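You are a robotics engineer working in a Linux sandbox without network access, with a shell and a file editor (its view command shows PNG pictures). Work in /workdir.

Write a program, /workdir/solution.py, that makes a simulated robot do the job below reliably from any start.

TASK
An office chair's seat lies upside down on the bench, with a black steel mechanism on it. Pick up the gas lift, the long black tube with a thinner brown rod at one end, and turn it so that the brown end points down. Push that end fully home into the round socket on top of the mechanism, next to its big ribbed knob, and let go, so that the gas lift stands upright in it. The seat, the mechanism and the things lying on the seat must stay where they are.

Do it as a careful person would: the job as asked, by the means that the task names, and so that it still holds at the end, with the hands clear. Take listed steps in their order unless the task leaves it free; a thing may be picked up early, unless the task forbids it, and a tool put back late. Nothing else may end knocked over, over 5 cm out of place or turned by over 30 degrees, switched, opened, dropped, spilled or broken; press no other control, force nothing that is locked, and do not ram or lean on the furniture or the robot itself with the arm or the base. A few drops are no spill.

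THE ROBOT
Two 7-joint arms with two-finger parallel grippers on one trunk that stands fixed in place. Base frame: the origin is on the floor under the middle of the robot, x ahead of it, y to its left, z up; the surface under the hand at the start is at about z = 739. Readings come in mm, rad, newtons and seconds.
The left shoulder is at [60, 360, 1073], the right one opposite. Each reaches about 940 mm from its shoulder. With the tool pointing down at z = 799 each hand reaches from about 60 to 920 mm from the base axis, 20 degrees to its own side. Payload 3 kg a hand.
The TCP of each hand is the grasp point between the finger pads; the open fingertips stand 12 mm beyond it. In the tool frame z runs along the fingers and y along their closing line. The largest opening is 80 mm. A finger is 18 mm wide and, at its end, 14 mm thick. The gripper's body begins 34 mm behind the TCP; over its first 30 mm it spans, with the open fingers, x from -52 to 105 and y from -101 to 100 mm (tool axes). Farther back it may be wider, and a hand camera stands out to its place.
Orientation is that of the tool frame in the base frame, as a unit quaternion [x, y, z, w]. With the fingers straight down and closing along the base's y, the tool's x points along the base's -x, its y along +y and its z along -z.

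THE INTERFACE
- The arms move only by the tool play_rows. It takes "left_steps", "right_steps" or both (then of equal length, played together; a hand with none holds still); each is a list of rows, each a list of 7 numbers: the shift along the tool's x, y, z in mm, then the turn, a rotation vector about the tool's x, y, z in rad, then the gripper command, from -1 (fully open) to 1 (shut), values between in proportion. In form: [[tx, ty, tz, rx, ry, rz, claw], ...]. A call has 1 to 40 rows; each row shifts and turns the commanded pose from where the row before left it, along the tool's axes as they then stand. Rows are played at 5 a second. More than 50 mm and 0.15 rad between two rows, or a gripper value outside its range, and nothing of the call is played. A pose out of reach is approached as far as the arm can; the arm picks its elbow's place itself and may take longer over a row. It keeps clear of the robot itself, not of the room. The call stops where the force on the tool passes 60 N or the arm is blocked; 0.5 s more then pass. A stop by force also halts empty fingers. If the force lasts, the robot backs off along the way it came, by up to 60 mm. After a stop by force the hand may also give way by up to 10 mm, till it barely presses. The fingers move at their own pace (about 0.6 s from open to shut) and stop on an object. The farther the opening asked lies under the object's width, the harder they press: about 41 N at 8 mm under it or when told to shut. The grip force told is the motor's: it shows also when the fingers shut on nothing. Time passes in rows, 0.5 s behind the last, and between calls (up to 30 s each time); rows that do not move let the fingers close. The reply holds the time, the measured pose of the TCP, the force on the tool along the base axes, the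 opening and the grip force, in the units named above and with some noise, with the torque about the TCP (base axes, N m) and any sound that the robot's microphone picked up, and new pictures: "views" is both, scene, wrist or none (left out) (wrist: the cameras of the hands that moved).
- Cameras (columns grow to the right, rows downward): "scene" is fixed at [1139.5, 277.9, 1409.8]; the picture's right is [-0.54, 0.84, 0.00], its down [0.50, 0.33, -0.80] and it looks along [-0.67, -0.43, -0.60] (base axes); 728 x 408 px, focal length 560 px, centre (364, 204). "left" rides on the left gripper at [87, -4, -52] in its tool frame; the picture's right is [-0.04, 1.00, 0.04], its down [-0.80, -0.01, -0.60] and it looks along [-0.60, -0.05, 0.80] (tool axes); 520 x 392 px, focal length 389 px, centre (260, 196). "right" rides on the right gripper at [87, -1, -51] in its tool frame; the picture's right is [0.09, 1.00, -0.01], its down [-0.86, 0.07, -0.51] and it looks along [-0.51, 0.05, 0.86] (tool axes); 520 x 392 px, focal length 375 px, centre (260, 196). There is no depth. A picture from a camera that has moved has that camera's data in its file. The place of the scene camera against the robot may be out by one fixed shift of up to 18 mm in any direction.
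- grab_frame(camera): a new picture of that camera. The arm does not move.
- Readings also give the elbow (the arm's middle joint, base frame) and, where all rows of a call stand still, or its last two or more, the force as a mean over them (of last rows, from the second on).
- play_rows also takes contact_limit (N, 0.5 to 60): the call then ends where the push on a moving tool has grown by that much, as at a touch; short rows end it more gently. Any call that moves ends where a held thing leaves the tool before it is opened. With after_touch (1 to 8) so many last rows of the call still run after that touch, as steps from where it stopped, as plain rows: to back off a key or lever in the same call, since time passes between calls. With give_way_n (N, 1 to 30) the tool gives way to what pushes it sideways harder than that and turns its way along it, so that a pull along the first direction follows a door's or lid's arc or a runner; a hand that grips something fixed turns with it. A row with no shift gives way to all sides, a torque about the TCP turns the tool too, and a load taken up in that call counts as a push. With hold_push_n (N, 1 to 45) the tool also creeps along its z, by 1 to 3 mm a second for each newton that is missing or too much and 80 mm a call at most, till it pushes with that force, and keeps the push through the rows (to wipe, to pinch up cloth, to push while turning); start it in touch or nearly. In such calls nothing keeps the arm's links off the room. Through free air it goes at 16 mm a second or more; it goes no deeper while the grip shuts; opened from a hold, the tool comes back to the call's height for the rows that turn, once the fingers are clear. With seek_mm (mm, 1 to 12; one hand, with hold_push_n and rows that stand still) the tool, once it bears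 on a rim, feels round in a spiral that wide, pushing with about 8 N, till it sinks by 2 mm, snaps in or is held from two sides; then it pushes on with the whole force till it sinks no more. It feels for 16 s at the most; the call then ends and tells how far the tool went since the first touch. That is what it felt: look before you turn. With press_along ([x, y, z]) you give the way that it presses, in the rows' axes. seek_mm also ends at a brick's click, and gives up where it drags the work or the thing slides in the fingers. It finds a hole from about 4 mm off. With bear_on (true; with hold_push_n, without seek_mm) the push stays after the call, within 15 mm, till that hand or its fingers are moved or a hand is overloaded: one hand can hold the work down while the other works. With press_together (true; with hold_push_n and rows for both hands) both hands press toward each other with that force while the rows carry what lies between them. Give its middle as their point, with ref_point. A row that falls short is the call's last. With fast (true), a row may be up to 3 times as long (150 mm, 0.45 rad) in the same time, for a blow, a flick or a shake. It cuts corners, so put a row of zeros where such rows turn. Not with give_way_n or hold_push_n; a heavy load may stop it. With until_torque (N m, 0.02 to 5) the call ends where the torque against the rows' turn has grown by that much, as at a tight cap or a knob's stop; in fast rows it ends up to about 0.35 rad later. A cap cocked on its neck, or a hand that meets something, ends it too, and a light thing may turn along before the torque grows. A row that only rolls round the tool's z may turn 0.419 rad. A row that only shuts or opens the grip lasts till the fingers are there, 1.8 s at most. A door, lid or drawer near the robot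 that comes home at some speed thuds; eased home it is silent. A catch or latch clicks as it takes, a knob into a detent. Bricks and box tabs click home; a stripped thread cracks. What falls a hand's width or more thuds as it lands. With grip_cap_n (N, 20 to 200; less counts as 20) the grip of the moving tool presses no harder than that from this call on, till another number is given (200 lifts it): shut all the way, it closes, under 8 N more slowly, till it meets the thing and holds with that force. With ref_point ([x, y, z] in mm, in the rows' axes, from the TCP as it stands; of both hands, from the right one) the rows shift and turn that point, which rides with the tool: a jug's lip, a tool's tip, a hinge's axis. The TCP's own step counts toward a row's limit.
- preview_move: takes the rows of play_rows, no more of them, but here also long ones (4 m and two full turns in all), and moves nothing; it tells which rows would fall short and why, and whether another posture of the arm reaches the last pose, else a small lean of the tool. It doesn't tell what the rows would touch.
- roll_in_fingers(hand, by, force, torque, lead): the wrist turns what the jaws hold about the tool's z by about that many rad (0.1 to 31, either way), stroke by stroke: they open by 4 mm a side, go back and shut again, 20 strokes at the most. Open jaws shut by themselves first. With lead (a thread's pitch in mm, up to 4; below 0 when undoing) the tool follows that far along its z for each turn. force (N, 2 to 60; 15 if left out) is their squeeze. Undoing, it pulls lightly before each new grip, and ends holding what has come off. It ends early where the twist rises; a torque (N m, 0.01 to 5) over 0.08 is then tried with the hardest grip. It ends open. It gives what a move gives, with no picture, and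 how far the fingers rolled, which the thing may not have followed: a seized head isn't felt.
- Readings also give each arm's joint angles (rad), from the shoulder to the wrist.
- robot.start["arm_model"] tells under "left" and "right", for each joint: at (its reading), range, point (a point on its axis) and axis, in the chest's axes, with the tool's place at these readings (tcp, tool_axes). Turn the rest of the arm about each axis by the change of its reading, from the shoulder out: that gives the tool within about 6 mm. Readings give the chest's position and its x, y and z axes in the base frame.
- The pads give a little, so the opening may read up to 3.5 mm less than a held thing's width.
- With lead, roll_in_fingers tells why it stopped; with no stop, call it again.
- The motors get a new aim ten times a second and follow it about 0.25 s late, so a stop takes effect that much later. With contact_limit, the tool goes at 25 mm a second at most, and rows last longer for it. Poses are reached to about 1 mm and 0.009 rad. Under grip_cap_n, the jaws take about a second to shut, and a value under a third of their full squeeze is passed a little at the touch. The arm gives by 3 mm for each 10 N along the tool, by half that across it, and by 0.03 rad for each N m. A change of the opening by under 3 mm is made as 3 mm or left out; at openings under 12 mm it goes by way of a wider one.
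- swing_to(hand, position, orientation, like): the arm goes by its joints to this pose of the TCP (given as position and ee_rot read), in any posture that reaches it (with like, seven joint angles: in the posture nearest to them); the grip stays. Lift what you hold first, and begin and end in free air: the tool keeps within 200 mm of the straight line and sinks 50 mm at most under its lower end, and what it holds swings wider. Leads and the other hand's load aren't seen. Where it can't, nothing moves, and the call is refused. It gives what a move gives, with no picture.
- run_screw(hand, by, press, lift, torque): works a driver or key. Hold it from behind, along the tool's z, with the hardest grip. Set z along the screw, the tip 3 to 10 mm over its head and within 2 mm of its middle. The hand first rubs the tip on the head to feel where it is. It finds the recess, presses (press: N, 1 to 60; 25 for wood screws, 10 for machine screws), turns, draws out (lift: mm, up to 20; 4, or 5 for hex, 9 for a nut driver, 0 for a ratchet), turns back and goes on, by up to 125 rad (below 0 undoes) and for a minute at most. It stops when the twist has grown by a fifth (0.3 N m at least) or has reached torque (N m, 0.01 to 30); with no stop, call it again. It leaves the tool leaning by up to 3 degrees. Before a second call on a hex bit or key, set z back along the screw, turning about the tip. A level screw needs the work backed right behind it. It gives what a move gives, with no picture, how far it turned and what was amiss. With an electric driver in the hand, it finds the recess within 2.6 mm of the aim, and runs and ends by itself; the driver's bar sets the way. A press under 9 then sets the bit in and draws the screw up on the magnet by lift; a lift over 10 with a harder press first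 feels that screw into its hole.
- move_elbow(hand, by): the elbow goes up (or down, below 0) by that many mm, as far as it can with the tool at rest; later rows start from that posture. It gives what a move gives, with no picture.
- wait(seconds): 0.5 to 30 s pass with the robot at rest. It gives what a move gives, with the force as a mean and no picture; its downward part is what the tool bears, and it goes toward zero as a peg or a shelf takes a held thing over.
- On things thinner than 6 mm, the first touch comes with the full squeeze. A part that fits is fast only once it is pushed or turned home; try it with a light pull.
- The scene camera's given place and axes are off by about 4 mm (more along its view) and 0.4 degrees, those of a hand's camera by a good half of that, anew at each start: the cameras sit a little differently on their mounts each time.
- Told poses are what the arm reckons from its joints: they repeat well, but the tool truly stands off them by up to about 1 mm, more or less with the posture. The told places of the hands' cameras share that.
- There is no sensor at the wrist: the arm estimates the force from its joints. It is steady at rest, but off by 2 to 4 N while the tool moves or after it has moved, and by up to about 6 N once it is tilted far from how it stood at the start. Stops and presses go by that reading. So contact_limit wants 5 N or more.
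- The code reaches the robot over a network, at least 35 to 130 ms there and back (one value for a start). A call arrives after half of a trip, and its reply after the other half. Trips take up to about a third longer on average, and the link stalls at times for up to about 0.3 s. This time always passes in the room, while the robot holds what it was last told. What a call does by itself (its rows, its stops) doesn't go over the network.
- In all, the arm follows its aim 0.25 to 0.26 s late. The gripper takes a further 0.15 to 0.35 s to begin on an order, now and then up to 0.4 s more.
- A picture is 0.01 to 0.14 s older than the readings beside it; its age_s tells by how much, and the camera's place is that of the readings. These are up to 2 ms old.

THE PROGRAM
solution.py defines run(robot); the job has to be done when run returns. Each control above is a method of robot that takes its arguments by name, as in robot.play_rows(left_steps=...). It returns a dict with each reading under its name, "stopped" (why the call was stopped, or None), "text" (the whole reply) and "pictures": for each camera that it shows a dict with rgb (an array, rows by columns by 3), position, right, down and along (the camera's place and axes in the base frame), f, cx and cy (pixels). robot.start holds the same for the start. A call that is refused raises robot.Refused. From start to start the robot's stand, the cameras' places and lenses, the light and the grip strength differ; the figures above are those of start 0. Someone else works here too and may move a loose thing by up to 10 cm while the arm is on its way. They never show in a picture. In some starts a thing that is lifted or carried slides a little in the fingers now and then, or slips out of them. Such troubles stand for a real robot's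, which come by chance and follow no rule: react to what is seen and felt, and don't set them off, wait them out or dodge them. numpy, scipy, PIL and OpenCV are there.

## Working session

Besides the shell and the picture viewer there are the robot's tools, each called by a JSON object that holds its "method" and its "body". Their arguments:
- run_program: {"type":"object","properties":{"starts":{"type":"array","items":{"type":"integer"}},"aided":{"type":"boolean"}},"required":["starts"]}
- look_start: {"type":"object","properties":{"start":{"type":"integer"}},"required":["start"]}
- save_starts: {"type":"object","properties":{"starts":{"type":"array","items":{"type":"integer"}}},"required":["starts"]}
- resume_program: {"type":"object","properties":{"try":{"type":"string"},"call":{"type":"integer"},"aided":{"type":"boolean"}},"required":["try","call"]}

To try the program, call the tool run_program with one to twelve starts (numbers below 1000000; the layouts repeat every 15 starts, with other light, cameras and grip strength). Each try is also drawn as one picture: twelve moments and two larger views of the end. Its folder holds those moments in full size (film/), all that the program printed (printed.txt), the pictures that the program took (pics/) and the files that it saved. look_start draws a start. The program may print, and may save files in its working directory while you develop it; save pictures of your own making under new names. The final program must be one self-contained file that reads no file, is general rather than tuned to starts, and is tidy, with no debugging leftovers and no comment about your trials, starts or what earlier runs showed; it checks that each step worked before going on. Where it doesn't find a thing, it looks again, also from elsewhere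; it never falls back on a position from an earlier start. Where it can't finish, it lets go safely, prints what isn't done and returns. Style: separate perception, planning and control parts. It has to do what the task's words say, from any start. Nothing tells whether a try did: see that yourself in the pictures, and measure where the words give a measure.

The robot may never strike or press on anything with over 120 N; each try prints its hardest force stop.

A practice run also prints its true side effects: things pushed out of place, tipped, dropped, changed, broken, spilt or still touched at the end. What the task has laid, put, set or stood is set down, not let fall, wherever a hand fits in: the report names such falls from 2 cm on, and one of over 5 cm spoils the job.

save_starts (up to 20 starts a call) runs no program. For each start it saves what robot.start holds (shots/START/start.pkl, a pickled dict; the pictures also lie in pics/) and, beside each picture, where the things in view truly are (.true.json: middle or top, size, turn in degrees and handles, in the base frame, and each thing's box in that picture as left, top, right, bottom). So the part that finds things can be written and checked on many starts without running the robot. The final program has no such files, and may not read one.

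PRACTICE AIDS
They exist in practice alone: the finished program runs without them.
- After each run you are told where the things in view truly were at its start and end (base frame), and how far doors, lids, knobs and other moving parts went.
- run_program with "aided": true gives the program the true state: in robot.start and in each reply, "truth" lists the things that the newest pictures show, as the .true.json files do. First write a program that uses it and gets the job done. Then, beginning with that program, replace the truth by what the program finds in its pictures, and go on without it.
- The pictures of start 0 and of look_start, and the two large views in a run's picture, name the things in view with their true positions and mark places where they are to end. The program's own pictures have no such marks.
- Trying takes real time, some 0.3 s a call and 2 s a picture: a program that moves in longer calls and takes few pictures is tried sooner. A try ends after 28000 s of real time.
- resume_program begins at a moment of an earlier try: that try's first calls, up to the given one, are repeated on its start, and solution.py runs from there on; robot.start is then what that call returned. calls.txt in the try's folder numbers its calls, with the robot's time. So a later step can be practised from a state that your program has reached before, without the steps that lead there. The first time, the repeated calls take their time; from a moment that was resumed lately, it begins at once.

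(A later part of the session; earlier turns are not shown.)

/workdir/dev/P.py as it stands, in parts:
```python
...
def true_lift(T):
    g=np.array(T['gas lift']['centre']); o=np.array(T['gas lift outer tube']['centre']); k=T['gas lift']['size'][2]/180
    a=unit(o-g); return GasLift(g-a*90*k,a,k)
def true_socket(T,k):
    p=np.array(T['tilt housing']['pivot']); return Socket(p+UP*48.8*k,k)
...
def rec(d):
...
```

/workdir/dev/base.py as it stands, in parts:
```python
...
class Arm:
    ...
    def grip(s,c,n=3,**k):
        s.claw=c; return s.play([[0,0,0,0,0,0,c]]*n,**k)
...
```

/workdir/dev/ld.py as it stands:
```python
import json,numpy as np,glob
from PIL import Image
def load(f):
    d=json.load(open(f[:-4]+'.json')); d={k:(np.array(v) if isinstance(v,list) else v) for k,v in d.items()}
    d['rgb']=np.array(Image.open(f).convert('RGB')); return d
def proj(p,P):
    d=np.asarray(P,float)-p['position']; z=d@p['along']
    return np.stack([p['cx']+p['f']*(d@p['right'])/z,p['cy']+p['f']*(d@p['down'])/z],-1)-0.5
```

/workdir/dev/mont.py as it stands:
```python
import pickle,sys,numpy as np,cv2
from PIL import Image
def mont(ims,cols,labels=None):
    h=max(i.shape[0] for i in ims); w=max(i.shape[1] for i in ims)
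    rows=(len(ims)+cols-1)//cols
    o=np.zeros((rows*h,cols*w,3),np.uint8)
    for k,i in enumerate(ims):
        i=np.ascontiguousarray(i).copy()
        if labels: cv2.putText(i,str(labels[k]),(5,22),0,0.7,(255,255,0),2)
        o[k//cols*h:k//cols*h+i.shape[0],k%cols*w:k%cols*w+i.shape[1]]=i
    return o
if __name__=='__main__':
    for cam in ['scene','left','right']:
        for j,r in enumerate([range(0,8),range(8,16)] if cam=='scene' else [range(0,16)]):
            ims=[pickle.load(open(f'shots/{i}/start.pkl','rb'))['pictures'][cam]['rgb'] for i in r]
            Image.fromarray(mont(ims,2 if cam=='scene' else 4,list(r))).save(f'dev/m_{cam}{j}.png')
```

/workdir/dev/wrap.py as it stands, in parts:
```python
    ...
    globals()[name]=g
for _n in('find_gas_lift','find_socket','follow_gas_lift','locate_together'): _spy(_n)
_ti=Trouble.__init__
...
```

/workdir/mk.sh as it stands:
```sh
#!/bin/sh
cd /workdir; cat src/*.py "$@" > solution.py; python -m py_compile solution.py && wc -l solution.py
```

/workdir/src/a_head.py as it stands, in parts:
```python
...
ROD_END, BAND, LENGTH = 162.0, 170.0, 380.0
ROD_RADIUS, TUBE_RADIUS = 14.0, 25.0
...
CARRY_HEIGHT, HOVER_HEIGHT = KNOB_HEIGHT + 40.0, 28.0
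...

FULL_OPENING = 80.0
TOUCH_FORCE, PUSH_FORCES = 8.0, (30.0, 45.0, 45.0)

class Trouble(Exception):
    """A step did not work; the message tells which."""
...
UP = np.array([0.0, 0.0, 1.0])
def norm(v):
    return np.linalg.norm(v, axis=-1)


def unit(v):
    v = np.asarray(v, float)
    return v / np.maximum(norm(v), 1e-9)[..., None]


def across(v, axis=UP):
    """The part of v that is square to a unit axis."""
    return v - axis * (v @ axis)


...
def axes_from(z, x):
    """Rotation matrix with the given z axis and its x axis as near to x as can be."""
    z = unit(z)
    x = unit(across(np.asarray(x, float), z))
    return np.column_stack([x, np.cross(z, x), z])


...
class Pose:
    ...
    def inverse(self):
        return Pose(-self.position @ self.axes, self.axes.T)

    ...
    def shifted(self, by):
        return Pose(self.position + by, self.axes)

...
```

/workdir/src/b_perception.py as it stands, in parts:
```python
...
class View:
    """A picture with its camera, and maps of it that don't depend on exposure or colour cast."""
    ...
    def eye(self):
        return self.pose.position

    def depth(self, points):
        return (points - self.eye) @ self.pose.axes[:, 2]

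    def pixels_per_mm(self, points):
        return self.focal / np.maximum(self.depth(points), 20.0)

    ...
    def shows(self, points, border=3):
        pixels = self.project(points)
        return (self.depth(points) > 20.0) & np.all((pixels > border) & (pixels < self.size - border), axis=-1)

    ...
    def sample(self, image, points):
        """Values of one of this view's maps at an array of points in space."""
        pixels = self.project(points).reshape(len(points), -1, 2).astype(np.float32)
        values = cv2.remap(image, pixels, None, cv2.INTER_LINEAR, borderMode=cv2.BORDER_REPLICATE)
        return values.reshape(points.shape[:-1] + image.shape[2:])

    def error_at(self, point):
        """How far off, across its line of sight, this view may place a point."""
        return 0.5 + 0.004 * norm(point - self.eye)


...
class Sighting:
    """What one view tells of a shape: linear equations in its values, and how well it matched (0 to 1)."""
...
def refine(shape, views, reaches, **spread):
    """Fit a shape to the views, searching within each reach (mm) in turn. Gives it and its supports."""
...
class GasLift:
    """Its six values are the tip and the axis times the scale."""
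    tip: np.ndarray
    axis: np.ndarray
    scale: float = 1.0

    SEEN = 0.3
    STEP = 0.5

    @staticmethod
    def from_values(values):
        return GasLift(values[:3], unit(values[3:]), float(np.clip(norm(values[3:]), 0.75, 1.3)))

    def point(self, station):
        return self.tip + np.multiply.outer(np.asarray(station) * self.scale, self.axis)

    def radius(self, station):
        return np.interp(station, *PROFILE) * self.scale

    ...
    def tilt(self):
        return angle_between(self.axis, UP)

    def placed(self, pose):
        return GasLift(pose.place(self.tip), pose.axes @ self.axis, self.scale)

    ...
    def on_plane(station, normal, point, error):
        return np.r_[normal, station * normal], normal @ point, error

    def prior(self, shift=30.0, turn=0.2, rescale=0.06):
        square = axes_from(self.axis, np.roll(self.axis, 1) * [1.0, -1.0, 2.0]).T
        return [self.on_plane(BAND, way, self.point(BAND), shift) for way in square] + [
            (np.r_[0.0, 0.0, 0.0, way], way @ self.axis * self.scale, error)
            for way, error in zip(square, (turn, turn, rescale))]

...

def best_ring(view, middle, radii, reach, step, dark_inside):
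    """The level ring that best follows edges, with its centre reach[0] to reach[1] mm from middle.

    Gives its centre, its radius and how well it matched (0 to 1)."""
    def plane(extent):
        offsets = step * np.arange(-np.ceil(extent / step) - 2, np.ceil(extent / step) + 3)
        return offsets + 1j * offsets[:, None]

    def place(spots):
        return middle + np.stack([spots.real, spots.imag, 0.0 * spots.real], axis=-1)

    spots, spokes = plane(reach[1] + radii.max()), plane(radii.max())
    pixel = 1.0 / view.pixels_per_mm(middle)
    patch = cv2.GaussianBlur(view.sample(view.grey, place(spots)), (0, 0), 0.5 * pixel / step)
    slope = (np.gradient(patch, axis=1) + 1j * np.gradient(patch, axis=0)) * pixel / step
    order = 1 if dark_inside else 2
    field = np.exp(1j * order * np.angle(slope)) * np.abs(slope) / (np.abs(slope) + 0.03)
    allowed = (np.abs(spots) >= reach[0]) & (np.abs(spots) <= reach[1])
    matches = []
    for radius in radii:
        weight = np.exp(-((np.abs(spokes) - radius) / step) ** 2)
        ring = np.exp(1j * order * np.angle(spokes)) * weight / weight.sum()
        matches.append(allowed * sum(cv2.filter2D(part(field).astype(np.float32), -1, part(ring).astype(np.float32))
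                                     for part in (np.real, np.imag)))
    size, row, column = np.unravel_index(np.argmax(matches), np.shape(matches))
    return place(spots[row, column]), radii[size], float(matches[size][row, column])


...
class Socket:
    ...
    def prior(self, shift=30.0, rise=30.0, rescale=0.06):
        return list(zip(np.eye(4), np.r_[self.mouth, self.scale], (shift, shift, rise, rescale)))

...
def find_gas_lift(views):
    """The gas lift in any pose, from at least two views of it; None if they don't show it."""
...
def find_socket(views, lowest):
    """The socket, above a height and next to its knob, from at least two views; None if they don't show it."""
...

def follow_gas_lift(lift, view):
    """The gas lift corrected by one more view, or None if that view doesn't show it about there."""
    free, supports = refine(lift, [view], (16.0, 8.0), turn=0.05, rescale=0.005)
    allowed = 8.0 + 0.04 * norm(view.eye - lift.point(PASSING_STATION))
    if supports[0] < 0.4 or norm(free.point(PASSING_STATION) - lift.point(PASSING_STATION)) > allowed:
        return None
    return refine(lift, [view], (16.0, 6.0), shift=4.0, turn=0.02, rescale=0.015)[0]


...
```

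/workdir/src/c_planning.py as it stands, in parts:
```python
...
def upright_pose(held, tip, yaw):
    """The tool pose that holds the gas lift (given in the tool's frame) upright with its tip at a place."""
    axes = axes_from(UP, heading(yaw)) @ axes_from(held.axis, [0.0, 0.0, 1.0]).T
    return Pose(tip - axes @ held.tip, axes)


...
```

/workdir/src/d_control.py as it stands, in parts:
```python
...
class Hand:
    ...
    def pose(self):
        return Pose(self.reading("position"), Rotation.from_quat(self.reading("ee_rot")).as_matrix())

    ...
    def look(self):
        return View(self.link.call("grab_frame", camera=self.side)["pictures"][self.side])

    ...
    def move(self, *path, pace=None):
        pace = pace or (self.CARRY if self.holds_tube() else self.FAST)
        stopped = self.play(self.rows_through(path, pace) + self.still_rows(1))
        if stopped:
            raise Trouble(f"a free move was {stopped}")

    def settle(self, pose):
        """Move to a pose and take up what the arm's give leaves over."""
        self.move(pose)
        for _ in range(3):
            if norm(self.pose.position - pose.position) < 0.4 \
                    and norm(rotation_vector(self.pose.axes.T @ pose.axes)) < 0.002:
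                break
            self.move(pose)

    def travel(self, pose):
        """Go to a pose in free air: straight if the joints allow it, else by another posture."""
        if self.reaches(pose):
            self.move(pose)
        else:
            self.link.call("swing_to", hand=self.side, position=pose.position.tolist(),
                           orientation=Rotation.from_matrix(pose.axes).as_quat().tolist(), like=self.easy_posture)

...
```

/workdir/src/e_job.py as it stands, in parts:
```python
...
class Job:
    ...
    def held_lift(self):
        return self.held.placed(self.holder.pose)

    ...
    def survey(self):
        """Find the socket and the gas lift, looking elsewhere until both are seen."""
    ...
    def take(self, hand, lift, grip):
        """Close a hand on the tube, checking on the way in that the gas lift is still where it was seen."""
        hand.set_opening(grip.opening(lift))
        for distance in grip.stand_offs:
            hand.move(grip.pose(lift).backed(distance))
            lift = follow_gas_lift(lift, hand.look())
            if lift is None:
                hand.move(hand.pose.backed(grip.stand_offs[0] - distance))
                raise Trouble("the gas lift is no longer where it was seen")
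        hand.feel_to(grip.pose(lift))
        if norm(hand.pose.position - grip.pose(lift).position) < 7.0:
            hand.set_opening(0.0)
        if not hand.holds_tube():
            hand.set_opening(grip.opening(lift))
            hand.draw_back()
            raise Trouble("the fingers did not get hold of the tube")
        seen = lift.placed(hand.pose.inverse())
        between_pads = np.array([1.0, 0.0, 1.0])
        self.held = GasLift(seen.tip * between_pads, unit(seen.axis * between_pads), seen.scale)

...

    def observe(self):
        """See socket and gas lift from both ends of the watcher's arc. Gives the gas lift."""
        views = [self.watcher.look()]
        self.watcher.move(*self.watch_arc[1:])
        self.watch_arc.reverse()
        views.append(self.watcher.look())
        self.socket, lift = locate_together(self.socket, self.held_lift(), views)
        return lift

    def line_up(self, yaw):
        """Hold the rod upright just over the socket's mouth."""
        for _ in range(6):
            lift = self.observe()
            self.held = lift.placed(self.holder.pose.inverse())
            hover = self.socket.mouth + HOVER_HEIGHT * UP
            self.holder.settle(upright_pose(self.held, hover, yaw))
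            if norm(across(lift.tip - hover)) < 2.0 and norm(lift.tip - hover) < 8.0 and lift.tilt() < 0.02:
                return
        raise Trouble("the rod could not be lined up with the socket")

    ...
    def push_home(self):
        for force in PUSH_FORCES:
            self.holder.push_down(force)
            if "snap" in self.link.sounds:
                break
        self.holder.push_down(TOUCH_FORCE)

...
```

View /workdir/dev/o.png

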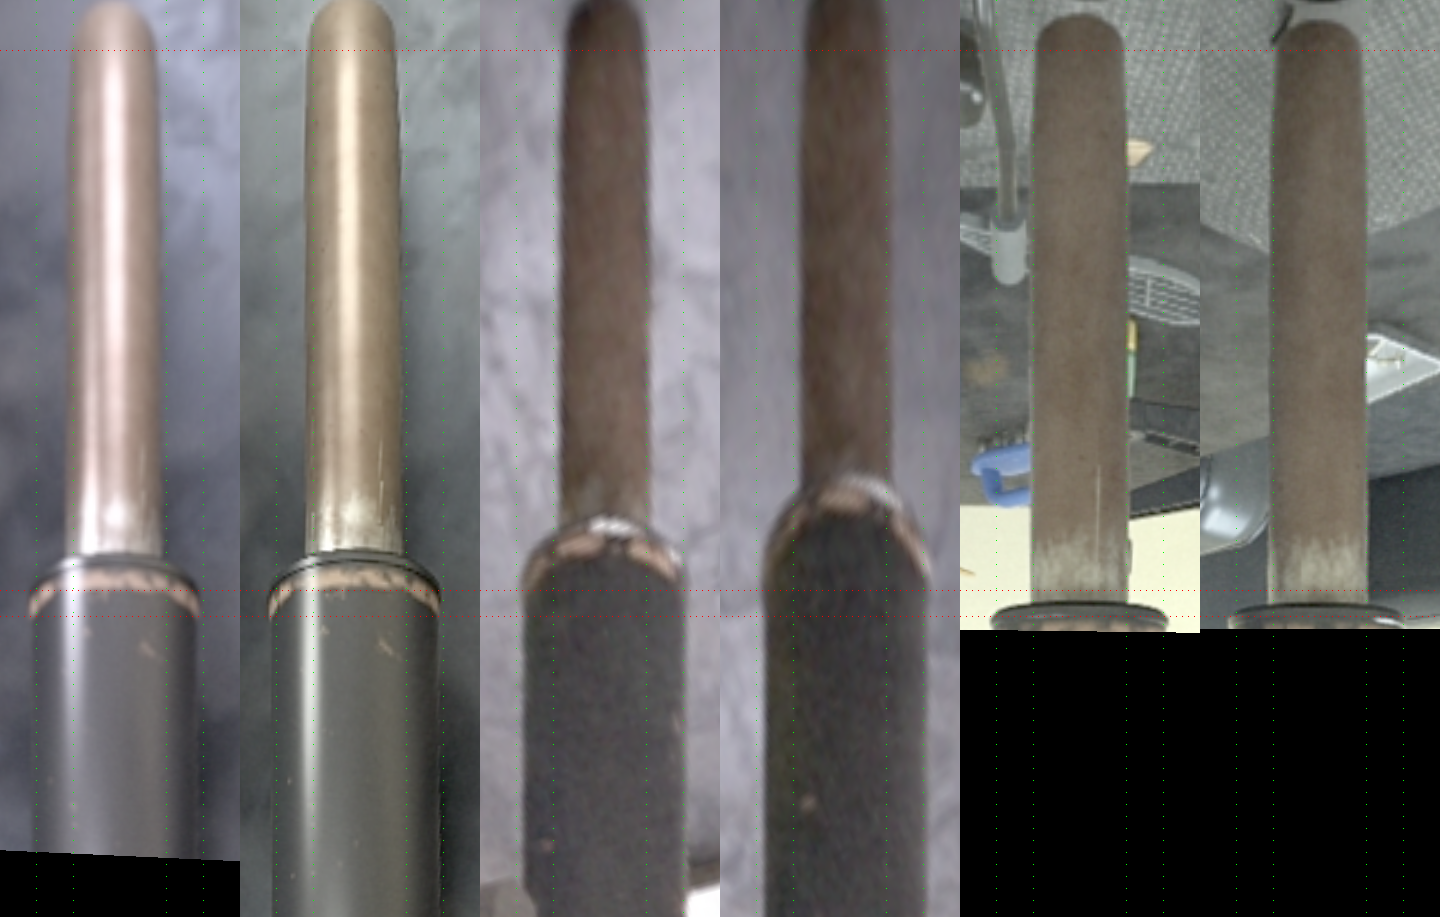

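```bash
cd /workdir && python - <<'EOF'
p='/workdir/src/b_perception.py'; s=open(p).read()
a=s.index('    def prior(self, shift=30.0, turn=0.2'); b=s.index('def best_ring')
s=s[:a]+'''    def prior(self, station=BAND, shift=30.0, slide=30.0, turn=0.2, rescale=0.06):
        """Equations that keep a fit near this gas lift: its point at one station, its axis and its scale."""
        ways = axes_from(self.axis, np.eye(3)[np.argmin(np.abs(self.axis))]).T
        places = [self.on_plane(station, way, self.point(station), e) for way, e in zip(ways, (shift, shift, slide))]
        spans = [(np.r_[0.0 * way, way], way @ self.axis * self.scale, e) for way, e in zip(ways, (turn, turn, rescale))]
        return places + spans

    def facing(self, view):
        """The distance from the axis to the eye, the direction to it, and the direction across both."""
        to_eye = across(view.eye - self.tip, self.axis)
        return max(norm(to_eye), 2.0 * TUBE_RADIUS), unit(to_eye), np.cross(self.axis, unit(to_eye))

    def visible_pieces(self, view):
        """The stations of the pieces whose both flanks a view shows, and their apparent half widths."""
        distance, _, side = self.facing(view)
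        hidden = max(self.station(view.eye) - ROD_END, 0.0) / distance * TUBE_RADIUS
        stations = np.r_[np.arange(10.0, ROD_END - 10.0 - hidden, self.PIECE), np.arange(BAND + 20.0, LENGTH - 10.0, self.PIECE)]
        widths = self.radius(stations) / np.sqrt(1.0 - (self.radius(stations) / distance) ** 2)
        shown = view.shows(self.point(stations) + np.multiply.outer([widths, -widths], side)).all(axis=0)
        return stations[shown], widths[shown]

    def piece_evidence(self, view, station, widths, shifts):
        """For each trial width and sideways shift of a piece: how well it has two flanks, and a brown middle.

        Only sharp edges in pairs count, because a highlight is stronger than either flank."""
        offsets = np.arange(shifts[0] - 2.0 * widths[-1], shifts[-1] + 2.0 * widths[-1], shifts[1] - shifts[0])
        strip = self.point(station + self.PIECE * np.linspace(-0.5, 0.5, 12))[:, None] + np.outer(offsets, self.facing(view)[2])
        pixel = 1.0 / view.pixels_per_mm(self.point(station))
        slope = norm(np.gradient(view.sample(view.shades, strip).mean(axis=0), offsets, axis=0)) * pixel
        around = np.interp(offsets + max(1.5 * pixel, 1.0) * np.array([[-1.0], [1.0]]), offsets, slope).mean(axis=0)
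        sharp = np.maximum(slope - around, 1e-5)
        left, right = (np.interp(shifts + sign * widths[:, None], offsets, sharp) for sign in (-1.0, 1.0))
        flanks = 1.0 / (1.0 + EDGE / left + EDGE / right)
        if station > ROD_END:
            return flanks, 0.0 * shifts
        brown = view.sample(view.brown, strip).mean(axis=0)
        inside, left, right = (np.interp(shifts + widths.mean() * np.array(at)[:, None], offsets, brown).mean(axis=0)
                               for at in ((-0.7, -0.35, 0.0, 0.35, 0.7), (-1.7, -1.3), (1.3, 1.7)))
        return flanks, inside - np.maximum(left, right)

    def sighting(self, view, reach):
        """Try every straight course within reach (mm) to either side, at several widths."""
        stations, widths = self.visible_pieces(view)
        if len(stations) < 4:
            return Sighting([], 0.0)
        shifts = np.linspace(-reach, reach, 41 + 2 * int(reach))
        factors = np.linspace(0.9, 1.1, 17)
        flanks, brown = map(np.array, zip(*(self.piece_evidence(view, station, width * factors, shifts)
                                            for station, width in zip(stations, widths))))
        share = (stations - stations[0]) / (stations[-1] - stations[0])
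        first, last = np.indices((len(shifts), len(shifts))).reshape(2, -1)
        courses = np.rint(np.outer(1.0 - share, first) + np.outer(share, last)).astype(int)
        totals = sum(score[:, course] for score, course in zip(flanks + brown[:, None], courses))
        factor, best = np.unravel_index(np.argmax(totals), totals.shape)
        pieces, course = np.arange(len(stations)), courses[:, best]

        support = flanks[pieces, factor, course].mean()
        on_rod = stations < 0.75 * ROD_END
        if on_rod.sum() > 2:
            support = np.sqrt(support * max(brown[pieces, course][on_rod].mean(), 0.0))

        distance, near, side = self.facing(view)
        ends = self.point(stations[[0, -1]]) + np.outer(shifts[course[[0, -1]]], side)
        normal, axis = unit(np.cross(*(ends - view.eye))), unit(ends[1] - ends[0])
        sideways = [self.on_plane(s, normal, view.eye, view.error_at(end)) for s, end in zip(stations[[0, -1]], ends)]
        by_width = (np.r_[near, stations.mean() * near + distance / factors[factor] / self.scale * self.axis],
                    near @ view.eye, distance * (0.015 + 0.04 / view.pixels_per_mm(ends).max()))
        seen = GasLift(ends[0] - axis * stations[0] * self.scale, axis, self.scale)
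        return Sighting(sideways + [by_width] + seen.landmarks(view, 2.0 * reach + 6.0), float(support))

    def landmarks(self, view, reach):
        """Equations from where, along the axis, a view shows the rod's brown tip and the tube's brown band."""
        _, near, side = self.facing(view)
        shifts = np.arange(-reach - 15.0, reach + 15.0, 0.5)
        equations = []
        for station, arc, pattern in ((0.0, 0.6, ((-6, -1), (-2, -1), (2, 1), (6, 1))),
                                      (BAND, 1.2, ((-11, -1), (-1, 1), (1, 1), (9, -1)))):
            turns = np.linspace(-arc, arc, 13)
            spokes = (np.outer(np.cos(turns), near) + np.outer(np.sin(turns), side)) * self.radius(station)
            arcs = self.point(station + shifts)[:, None] + spokes
            brown = view.sample(view.brown, arcs).mean(axis=1)
            match = sum(sign * np.interp(shifts + at, shifts, brown) for at, sign in pattern) / 2.0
            match = np.convolve(match, np.ones(9) / 9.0, "same") * (np.abs(shifts) < reach)
            mark = arcs[np.argmax(match), len(turns) // 2]
            if match.max() > 0.2 and view.shows(mark, border=10):
                equations.append(self.on_plane(station, unit(np.cross(side, mark - view.eye)),
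                                               view.eye - near * self.radius(station), 1.0 + view.error_at(mark)))
        return equations


'''+s[b:]
s=s.replace('''    SEEN = 0.3
    STEP = 0.5
''','''    SEEN = 0.3      # the least support of a sighting that counts
    PIECE = 14.0    # the length over which edges are averaged
''')
open(p,'w').write(s)
p='/workdir/src/a_head.py'; s=open(p).read()
s=s.replace('FULL_OPENING = 80.0','EDGE = 0.005\nFULL_OPENING = 80.0')
open(p,'w').write(s)
EOF
cat >> dev/P.py <<'EOF'
def surveys():
    for f in sorted(glob.glob('runs/010_*/survey.pkl')):
        D=pickle.load(open(f,'rb')); T={t['name']:t for t in D[0][1]}; L=true_lift(T); S=true_socket(T,L.scale)
        yield f[5:-11],[View(p[c]) for p,_ in D[1:] for c in('right','left')],L,S
EOF
cat > dev/t2.py <<'EOF'
from P import *
data=[(n,V,L) for n,V,L,S in surveys()]
for d in '014':
    R=rec('runs/011_start'+d); V=R[0][1][0]; data.append((d,V,V[0].L)); data.append((d+'c',[a[1] for n,a,r in R if n=='follow_gas_lift'],V[0].L))
for n,V,L in data:
    x=np.r_[L.tip,L.axis*L.scale]; o=[]
    for v in V:
        s=L.sighting(v,12); r=[np.nan]*4; r[0]=s.support
        if s.support>.3:
            c,val,e=s.equations[2]; r[1]=100*(val-c@x)/L.facing(v)[0]
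            for c,val,e in s.equations[3:]: r[2+int(norm(c[3:])>1)]=(val-c@x)/(c[:3]@L.axis)
        o.append(r)
    o=np.array(o).T; l,_=refine(L,V,(12,6))
    print(n,'sup',o[0],'w%',o[1].round(1),'tip',o[2].round(0),'band',o[3].round(0),'|',(l.point(260)-L.point(260)).round(1),round(l.scale/L.scale,3))
v=R=rec('runs/011_start0')[-1][1][0][0]; print(v.T['tilt housing'],v.T['gas lift'])
EOF
python dev/t2.py
```

```text
010_start10 sup [0.84 0.85 0.71 0.73 0.84 0.83] w% [  1.2   1.2   9.1   5.9 -11.1   5.9] tip [-2.  5.  4. -5. -0. -1.] band [ 2.  5.  2. -2.  2.  1.] | [-2.7  5.8  0.8] 1.008
010_start12 sup [0.8  0.91 0.72 0.82 0.72 0.89] w% [  2.4  -1.3   5.9  -6.7 -11.1   2.4] tip [-2. -3. -0. -3. -3. -4.] band [ 1. -2. -1.  0. -1. -1.] | [-0.2  1.3  1.2] 1.004
010_start26 sup [0.77 0.82 0.74 0.75 0.82 0.75] w% [  4.8   5.9 -11.1   5.9   7.    2.4] tip [-6.  2. -0. -2. -4. -2.] band [-1.  3.  0.  2.  0.  2.] | [-2.5 -1.1  0. ] 1.021
010_start3 sup [0.95 0.96 0.85 0.27 0.94 0.93] w% [-5.3  0.  -3.9  nan -3.9 -5.3] tip [ 9.  6. 11. nan 15.  5.] band [ 5. nan  6. nan 10. nan] | [ 1.6 -1.   2.1] 0.978
010_start4 sup [0.88 0.71 0.85 0.78 0.74 0.83] w% [  1.2 -11.1   3.6   4.8  -8.1   4.8] tip [-4.  2. -3. -4. -4. -1.] band [-0.  2. -1. -0. -1.  1.] | [-0.8  1.3  1.2] 1.004
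010_start6 sup [0.97 0.   0.98 0.   0.98 0.  ] w% [-2.6  nan -2.6  nan -1.3  nan] tip [-4. nan -2. nan -5. nan] band [ 0. nan  0. nan  0. nan] | [ 1.2  2.1 -1.6] 0.991
010_start7 sup [0.95 0.85 0.93 0.1  0.97 0.93] w% [-5.3 -9.6 -5.3  nan -5.3 -9.6] tip [ 1.  5.  6. nan  5.  3.] band [ 1.  1.  3. nan  3.  2.] | [-1.9  3.  -1.9] 0.966
010_start8 sup [0.95 0.97 0.92 0.74 0.93 0.92] w% [-3.9 -2.6 -3.9  3.6 -5.3 -3.9] tip [ 1.  4.  2. 12.  3.  4.] band [ 1. nan  2. nan  3. nan] | [-0.6  3.4 -0.9] 0.967
0 sup [0.9  0.97 0.92 0.92 0.21 0.77] w% [-6.7 -3.9 -5.3 -3.9  nan -0. ] tip [ 1. -1.  1.  3. nan -1.] band [ 1.  1. -0. nan nan nan] | [-3.4  1.6 -0.1] 0.976
0c sup [0.91 0.85 0.71] w% [-3.9 -3.9 -3.9] tip [nan nan nan] band [ 5. nan nan] | [ 2.4  1.9 -2.1] 0.988
1 sup [0.73 0.79 0.78 0.85 0.81 0.7 ] w% [ 7.  -9.6  1.2  3.6  4.8  5.9] tip [ 3. -1. -1. -0. -2. -3.] band [ 1.  2.  2.  0. -0. -1.] | [-2.6  1.3  1.2] 1.009
1c sup [0.74] w% [1.2] tip [-0.] band [0.] | [-2.1  1.   2.2] 1.003
4 sup [0.79 0.7  0.82 0.74 0.79 0.72] w% [-1.3 -8.1  1.2  5.9  4.8  5.9] tip [-3. -4. -2.  1. -3. -4.] band [-1. -0.  1.  1.  1. -0.] | [-1.4  1.7  0.2] 1.009
4c sup [0.84] w% [0.] tip [-3.] band [0.] | [-1.3  0.7  1.8] 1.003
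{'name': 'tilt housing', 'centre': [738.0, 72.0, 852.0], 'moves': 'turns', 'axis': [0.11, 0.99, 0.0], 'pivot': [783.0, 67.0, 847.0], 'now': -0.0, 'shut_open': [0.0, 10.0]} {'name': 'gas lift', 'centre': [785.0, 67.0, 962.0], 'size': [30.0, 29.0, 191.0], 'yaw': -73.0, 'tilt': 0, 'foot_top_z': [866.0, 1057.0]}
```

```bash
cd /workdir && python - <<'EOF'
def sub(p,*pairs):
    s=open(p).read()
    for a,b in pairs:
        assert s.count(a)==1,(p,a,s.count(a)); s=s.replace(a,b)
    open(p,'w').write(s)
open('/workdir/dev/ed.py','w').write('''def sub(p,*pairs):
    p='/workdir/'+p; s=open(p).read()
    for a,b in pairs:
        assert s.count(a)==1,(p,a,s.count(a)); s=s.replace(a,b)
    open(p,'w').write(s)
def between(p,a,b,new):
    p='/workdir/'+p; s=open(p).read(); i=s.index(a); j=s.index(b,i) if b else len(s)
    open(p,'w').write(s[:i]+new+s[j:])
''')
import sys; sys.path.insert(0,'dev')
from ed import *
sub('src/b_perception.py',('(0.015 + 0.04 / view','(0.02 + 0.08 / view'))
between('src/b_perception.py','def follow_gas_lift',None,'''def follow_gas_lift(lift, station, view):
    """The gas lift corrected by one more view, or None if that view doesn't show it about there."""
    free, supports = refine(lift, [view], (16.0, 8.0), station=station, turn=0.03, rescale=0.01)
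    allowed = 8.0 + 0.04 * norm(view.eye - lift.point(station))
    if supports[0] < 0.5 or norm(free.point(station) - lift.point(station)) > allowed:
        return None
    return refine(lift, [view], (16.0, 6.0), station=station, shift=4.0, slide=5.0, turn=0.02, rescale=0.015)[0]


def locate_together(socket, lift, station, views):
    """The socket, and the gas lift that is held at a station, as the same views show them.

    Each view is pinned to the socket first, so that the camera's error cancels between the two."""
    socket, supports = refine(socket, views, (16.0, 8.0), shift=10.0, rise=3.0, rescale=0.05)
    if supports.min() < 0.6:
        socket = find_socket(views, socket.mouth[2] - 30.0)
    if socket is None:
        raise Trouble("the socket is not to be seen")
    views = [view.shifted(socket.mouth - refine(socket, [view], (8.0, 2.0), rise=0.01)[0].mouth) for view in views]
    lift, supports = refine(lift, views, (25.0, 10.0, 3.0), station=station, shift=3.0, rescale=0.005)
    if supports.min() < 0.5:
        lift = find_gas_lift(views)
    if lift is None:
        raise Trouble("the rod is not to be seen over the socket")
    return socket, lift


def check_gas_lift(lift, views):
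    """The gas lift as the views show it very near the given one, or None."""
    lift, supports = refine(lift, views, (6.0, 4.0), station=0.0, shift=3.0, slide=5.0, rescale=0.005)
    return lift if supports.min() > 0.5 else None

''')
between('src/d_control.py','    def settle(','    def travel(','''    def shift(self, by):
        """Shift precisely. The tool is not turned, since its orientation is read too coarsely for a long load."""
        goal = self.pose.position + by
        for _ in range(3):
            self.move(self.pose.shifted(goal - self.pose.position), pace=self.SLOW)
            if norm(across(goal - self.pose.position)) < 0.3:
                break

''')
sub('src/e_job.py',('follow_gas_lift(lift, hand.look())','follow_gas_lift(lift, grip.station, hand.look())'))
between('src/e_job.py','    def observe(','    def depth(','''    def watch(self):
        """Views from both ends of the watcher's arc."""
        first = self.watcher.look()
        self.watcher.move(*self.watch_arc[1:])
        self.watch_arc.reverse()
        return [first, self.watcher.look()]

    def line_up(self, yaw):
        """Hold the rod upright just over the socket's mouth."""
        for _ in range(6):
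            station = self.held.station(np.zeros(3))
            self.socket, lift = locate_together(self.socket, self.held_lift(), station, self.watch())
            self.held = lift.placed(self.holder.pose.inverse())
            hover = self.socket.mouth + HOVER_HEIGHT * UP
            if lift.tilt() > 0.015 or norm(hover - lift.tip) > 15.0:
                self.holder.move(upright_pose(self.held, hover, yaw), pace=Hand.SLOW)
                continue
            self.holder.shift(hover - lift.tip)
            if norm(across(hover - lift.tip)) < 3.0:
                return
        raise Trouble("the rod could not be lined up with the socket")

''')
sub('src/e_job.py',('''        lift = self.observe()
        print("final", lift, self.socket, self.link.sounds)''','''        lift = check_gas_lift(lift, self.watch())
        print("final", lift and (lift.tip - self.socket.mouth, np.degrees(lift.tilt())), self.link.sounds)'''),
('''            if "snap" in self.link.sounds:
                break
''','''            if "snap" in self.link.sounds and force > 40:
                break
'''))
sub('src/a_head.py',('(30.0, 45.0, 45.0)','(20.0, 30.0, 38.0, 45.0, 45.0)'))
sub('dev/wrap.py',("'locate_together'):","'locate_together','check_gas_lift'):"))
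EOF
./mk.sh dev/wrap.py
cat > dev/sum.sh <<'EOF'
#!/bin/sh
# usage: sum.sh NNN pattern width
for d in /workdir/runs/$1_*; do echo "== $(basename $d)"; grep -E "$2" $d/log.txt | sed -e 's/ q \[[^]]*\]//' -e 's/  */ /g' -e 's/play_ //' | cut -c1-${3:-200}; done
EOF
chmod +x dev/sum.sh
```

```text
978 solution.py
```

{"method": "run_program", "body": {"starts": [0,1,4,10,3], "aided": true}}

```text
start 0: the program ran to its end; ended at 118 s after 94 calls; force stops 0; side effects: none; picture: runs/013_start0/film.png
truly, at the start (base frame, mm): tilt housing middle [739.0, 71.0, 852.0], turned to -0.0 degrees (shut 0.0, open 10.0); gas lift outer tube middle [777.0, -290.0, 1028.0], slid to -0.0 (shut 0.0, open 106.0); tilt tension knob middle [693.0, 76.0, 908.0], turned to 0.0 degrees (shut 0.0, open 720.0); seat height lever middle [755.0, -154.0, 867.0], turned to -0.0 degrees (shut 0.0, open 9.0); gas lift middle [777.0, -290.0, 835.0], turned -98.0 degrees; machine screw middle [634.0, 29.0, 830.0], turned -97.0 degrees; long cross-head screwdriver middle [616.0, -30.0, 832.0], turned -21.0 degrees; machine screw middle [744.0, 160.0, 824.0], turned 73.0 degrees; oil can middle [551.0, -596.0, 838.0], turned 106.0 degrees; chair tilt mechanism middle [760.0, 68.0, 840.0], turned -97.0 degrees; chair seat middle [754.0, 68.0, 785.0], turned -97.0 degrees; sponge middle [730.0, -544.0, 757.0]
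truly, at the end (base frame, mm): tilt housing middle [739.0, 71.0, 852.0], turned to -0.0 degrees (shut 0.0, open 10.0); gas lift outer tube middle [786.0, 65.0, 1153.0], slid to -0.0 (shut 0.0, open 106.0); gas lift middle [786.0, 65.0, 960.0], turned -67.0 degrees; tilt tension knob middle [693.0, 76.0, 908.0], turned to 0.0 degrees (shut 0.0, open 720.0); machine screw middle [744.0, 160.0, 824.0], turned 73.0 degrees; machine screw middle [634.0, 29.0, 830.0], turned -97.0 degrees; chair tilt mechanism middle [760.0, 68.0, 840.0], turned -97.0 degrees; seat height lever middle [755.0, -154.0, 867.0], turned to -0.0 degrees (shut 0.0, open 9.0); long cross-head screwdriver middle [616.0, -30.0, 832.0], turned -21.0 degrees; chair seat middle [754.0, 68.0, 785.0], turned -97.0 degrees
truly, parts that move: tilt housing turns from 0 (shut) to 10 (open) degrees: -0 at the start, -0 to -0 on the way, -0 at the end; gas lift outer tube slides from 0 (shut) to 106 (open) mm: -0 at the start, -0 to -0 on the way, -0 at the end; tilt tension knob turns from 0 (shut) to 720 (open) degrees: 0 at the start, 0 to 0 on the way, 0 at the end; seat height lever turns from 0 (shut) to 9 (open) degrees: -0 at the start, -0 to -0 on the way, -0 at the end
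final (array([ -0.37,   2.46, -29.28]), np.float64(0.7691689029394482))

start 1: the program ran to its end; ended at 112 s after 85 calls; force stops 0; side effects: none; picture: runs/013_start1/film.png
truly, at the start (base frame, mm): tilt housing middle [742.0, 202.0, 778.0], turned to -0.0 degrees (shut 0.0, open 10.0); tilt tension knob middle [700.0, 202.0, 830.0], turned to 0.0 degrees (shut 0.0, open 720.0); machine screw middle [736.0, 283.0, 753.0], turned 80.0 degrees; machine screw middle [652.0, 152.0, 759.0], turned -90.0 degrees; chair tilt mechanism middle [761.0, 202.0, 768.0], turned -90.0 degrees; long cross-head screwdriver middle [642.0, 97.0, 761.0], turned -14.0 degrees; chair seat middle [756.0, 202.0, 718.0], turned -90.0 degrees; gas lift outer tube middle [553.0, -125.0, 700.0], slid to -0.0 (shut 0.0, open 97.0); seat height lever middle [782.0, 1.0, 793.0], turned to -0.0 degrees (shut 0.0, open 9.0); gas lift middle [727.0, -108.0, 700.0], turned -84.0 degrees
truly, at the end (base frame, mm): tilt housing middle [741.0, 203.0, 778.0], turned to -0.0 degrees (shut 0.0, open 10.0); gas lift outer tube middle [783.0, 203.0, 1054.0], slid to -0.0 (shut 0.0, open 97.0); gas lift middle [783.0, 203.0, 879.0], turned -139.0 degrees; tilt tension knob middle [698.0, 203.0, 830.0], turned to 0.0 degrees (shut 0.0, open 720.0); seat height lever middle [781.0, 2.0, 793.0], turned to -0.0 degrees (shut 0.0, open 9.0); machine screw middle [736.0, 283.0, 753.0], turned 80.0 degrees; long cross-head screwdriver middle [641.0, 97.0, 760.0], turned -14.0 degrees; chair tilt mechanism middle [760.0, 203.0, 768.0], turned -90.0 degrees; machine screw middle [652.0, 152.0, 759.0], turned -90.0 degrees; chair seat middle [756.0, 202.0, 718.0], turned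 -90.0 degrees
truly, parts that move: tilt housing turns from 0 (shut) to 10 (open) degrees: -0 at the start, -0 to -0 on the way, -0 at the end; tilt tension knob turns from 0 (shut) to 720 (open) degrees: 0 at the start, 0 to 0 on the way, 0 at the end; gas lift outer tube slides from 0 (shut) to 97 (open) mm: -0 at the start, -0 to -0 on the way, -0 at the end; seat height lever turns from 0 (shut) to 9 (open) degrees: -0 at the start, -0 to -0 on the way, -0 at the end
final (array([ -1.63,  -2.46, -30.73]), np.float64(1.2941987108139654)) snap

start 4: the program ran to its end; ended at 123 s after 95 calls; force stops 0; side effects: none; picture: runs/013_start4/film.png
truly, at the start (base frame, mm): tilt housing middle [817.0, 191.0, 740.0], turned to -0.0 degrees (shut 0.0, open 10.0); tilt tension knob middle [776.0, 188.0, 789.0], turned to 0.0 degrees (shut 0.0, open 720.0); gas lift outer tube middle [660.0, -113.0, 665.0], slid to -0.0 (shut 0.0, open 93.0); machine screw middle [805.0, 268.0, 716.0], turned 84.0 degrees; machine screw middle [733.0, 137.0, 721.0], turned -85.0 degrees; chair tilt mechanism middle [835.0, 192.0, 730.0], turned -85.0 degrees; long cross-head screwdriver middle [728.0, 83.0, 723.0], turned -10.0 degrees; seat height lever middle [869.0, 1.0, 753.0], turned to -0.0 degrees (shut 0.0, open 9.0); gas lift middle [828.0, -110.0, 665.0], turned -89.0 degrees; chair seat middle [830.0, 191.0, 682.0], turned -85.0 degrees; sponge middle [914.0, -286.0, 657.0]
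truly, at the end (base frame, mm): tilt housing middle [817.0, 191.0, 740.0], turned to -0.0 degrees (shut 0.0, open 10.0); gas lift outer tube middle [857.0, 194.0, 1004.0], slid to -0.0 (shut 0.0, open 93.0); gas lift middle [857.0, 194.0, 835.0], turned -139.0 degrees; tilt tension knob middle [776.0, 188.0, 789.0], turned to 0.0 degrees (shut 0.0, open 720.0); machine screw middle [805.0, 268.0, 716.0], turned 84.0 degrees; chair tilt mechanism middle [835.0, 192.0, 730.0], turned -85.0 degrees; machine screw middle [733.0, 137.0, 721.0], turned -85.0 degrees; long cross-head screwdriver middle [728.0, 83.0, 723.0], turned -10.0 degrees; chair seat middle [830.0, 191.0, 682.0], turned -85.0 degrees; seat height lever middle [869.0, 1.0, 753.0], turned to -0.0 degrees (shut 0.0, open 9.0)
truly, parts that move: tilt housing turns from 0 (shut) to 10 (open) degrees: -0 at the start, -0 to -0 on the way, -0 at the end; tilt tension knob turns from 0 (shut) to 720 (open) degrees: 0 at the start, 0 to 0 on the way, 0 at the end; gas lift outer tube slides from 0 (shut) to 93 (open) mm: -0 at the start, -0 to -0 on the way, -0 at the end; seat height lever turns from 0 (shut) to 9 (open) degrees: -0 at the start, -0 to -0 on the way, -0 at the end
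final (array([ -0.33,  -2.67, -32.56]), np.float64(1.376059221249823))

start 10: the program ran to its end; ended at 37 s after 35 calls; force stops 0; side effects: none; picture: runs/013_start10/film.png
truly, at the start (base frame, mm): tilt housing middle [835.0, 120.0, 733.0], turned to -0.0 degrees (shut 0.0, open 10.0); gas lift outer tube middle [628.0, -151.0, 658.0], slid to -0.0 (shut 0.0, open 92.0); tilt tension knob middle [795.0, 124.0, 782.0], turned to 0.0 degrees (shut 0.0, open 720.0); gas lift middle [794.0, -171.0, 658.0], turned -97.0 degrees; seat height lever middle [853.0, -75.0, 746.0], turned to -0.0 degrees (shut 0.0, open 9.0); long cross-head screwdriver middle [730.0, 30.0, 716.0], turned -20.0 degrees; machine screw middle [744.0, 82.0, 714.0], turned -96.0 degrees; machine screw middle [838.0, 197.0, 709.0], turned 74.0 degrees; chair tilt mechanism middle [853.0, 118.0, 723.0], turned -96.0 degrees
truly, at the end (base frame, mm): tilt housing middle [835.0, 120.0, 733.0], turned to -0.0 degrees (shut 0.0, open 10.0); gas lift outer tube middle [625.0, -150.0, 659.0], slid to -0.0 (shut 0.0, open 92.0); seat height lever middle [852.0, -74.0, 746.0], turned to -0.0 degrees (shut 0.0, open 9.0); gas lift middle [792.0, -151.0, 658.0], turned 89.0 degrees; long cross-head screwdriver middle [729.0, 31.0, 716.0], turned -20.0 degrees; machine screw middle [744.0, 83.0, 714.0], turned -96.0 degrees; tilt tension knob middle [795.0, 124.0, 782.0], turned to 0.0 degrees (shut 0.0, open 720.0); chair tilt mechanism middle [853.0, 118.0, 723.0], turned -96.0 degrees; sponge middle [879.0, -443.0, 650.0]; chair seat middle [848.0, 119.0, 675.0], turned -96.0 degrees; machine screw middle [838.0, 199.0, 709.0], turned 68.0 degrees; scrubbing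 brush middle [747.0, -567.0, 673.0], turned -125.0 degrees
truly, parts that move: tilt housing turns from 0 (shut) to 10 (open) degrees: -0 at the start, -0 to -0 on the way, -0 at the end; gas lift outer tube slides from 0 (shut) to 92 (open) mm: -0 at the start, -0 to -0 on the way, -0 at the end; tilt tension knob turns from 0 (shut) to 720 (open) degrees: 0 at the start, 0 to 0 on the way, 0 at the end; seat height lever turns from 0 (shut) to 9 (open) degrees: -0 at the start, -0 to -0 on the way, -0 at the end
!! 35 the gas lift slipped out of the fingers

start 3: the program ran to its end; ended at 105 s after 86 calls; force stops 0; side effects: gas tube is still touched; picture: runs/013_start3/film.png
truly, at the start (base frame, mm): tilt housing middle [730.0, 104.0, 867.0], turned to -0.0 degrees (shut 0.0, open 10.0); gas lift outer tube middle [759.0, -257.0, 1045.0], slid to -0.0 (shut 0.0, open 107.0); lid middle [746.0, -433.0, 979.0], turned 3.0 degrees; seat height lever middle [751.0, -123.0, 883.0], turned to -0.0 degrees (shut 0.0, open 9.0); gas lift middle [759.0, -257.0, 850.0], turned -95.0 degrees; tilt tension knob middle [683.0, 108.0, 924.0], turned to 0.0 degrees (shut 0.0, open 720.0); oil can middle [545.0, -406.0, 853.0], turned 104.0 degrees; long cross-head screwdriver middle [607.0, -1.0, 847.0], turned -20.0 degrees; machine screw middle [733.0, 194.0, 839.0], turned 74.0 degrees; water bottle middle [746.0, -433.0, 868.0], turned 3.0 degrees; chair tilt mechanism middle [751.0, 101.0, 855.0], turned -96.0 degrees; machine screw middle [624.0, 59.0, 845.0], turned -96.0 degrees; chair seat middle [745.0, 101.0, 800.0], turned -96.0 degrees
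truly, at the end (base frame, mm): tilt housing middle [730.0, 104.0, 867.0], turned to -0.0 degrees (shut 0.0, open 10.0); gas lift outer tube middle [778.0, 101.0, 1230.0], slid to -0.0 (shut 0.0, open 107.0); gas lift middle [778.0, 98.0, 1035.0], turned -71.0 degrees; tilt tension knob middle [683.0, 108.0, 924.0], turned to 0.0 degrees (shut 0.0, open 720.0); machine screw middle [733.0, 194.0, 839.0], turned 74.0 degrees; machine screw middle [624.0, 59.0, 845.0], turned -96.0 degrees; chair tilt mechanism middle [751.0, 101.0, 855.0], turned -96.0 degrees; chair seat middle [745.0, 101.0, 800.0], turned -96.0 degrees; long cross-head screwdriver middle [607.0, -1.0, 847.0], turned -20.0 degrees
truly, parts that move: tilt housing turns from 0 (shut) to 10 (open) degrees: -0 at the start, -0 to -0 on the way, -0 at the end; gas lift outer tube slides from 0 (shut) to 107 (open) mm: -0 at the start, -0 to -0 on the way, -0 at the end; seat height lever turns from 0 (shut) to 9 (open) degrees: -0 at the start, -0 to -0 on the way, -0 at the end; tilt tension knob turns from 0 (shut) to 720 (open) degrees: 0 at the start, 0 to 0 on the way, 0 at the end
!! 86 the rod keeps landing on the socket's rim
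```

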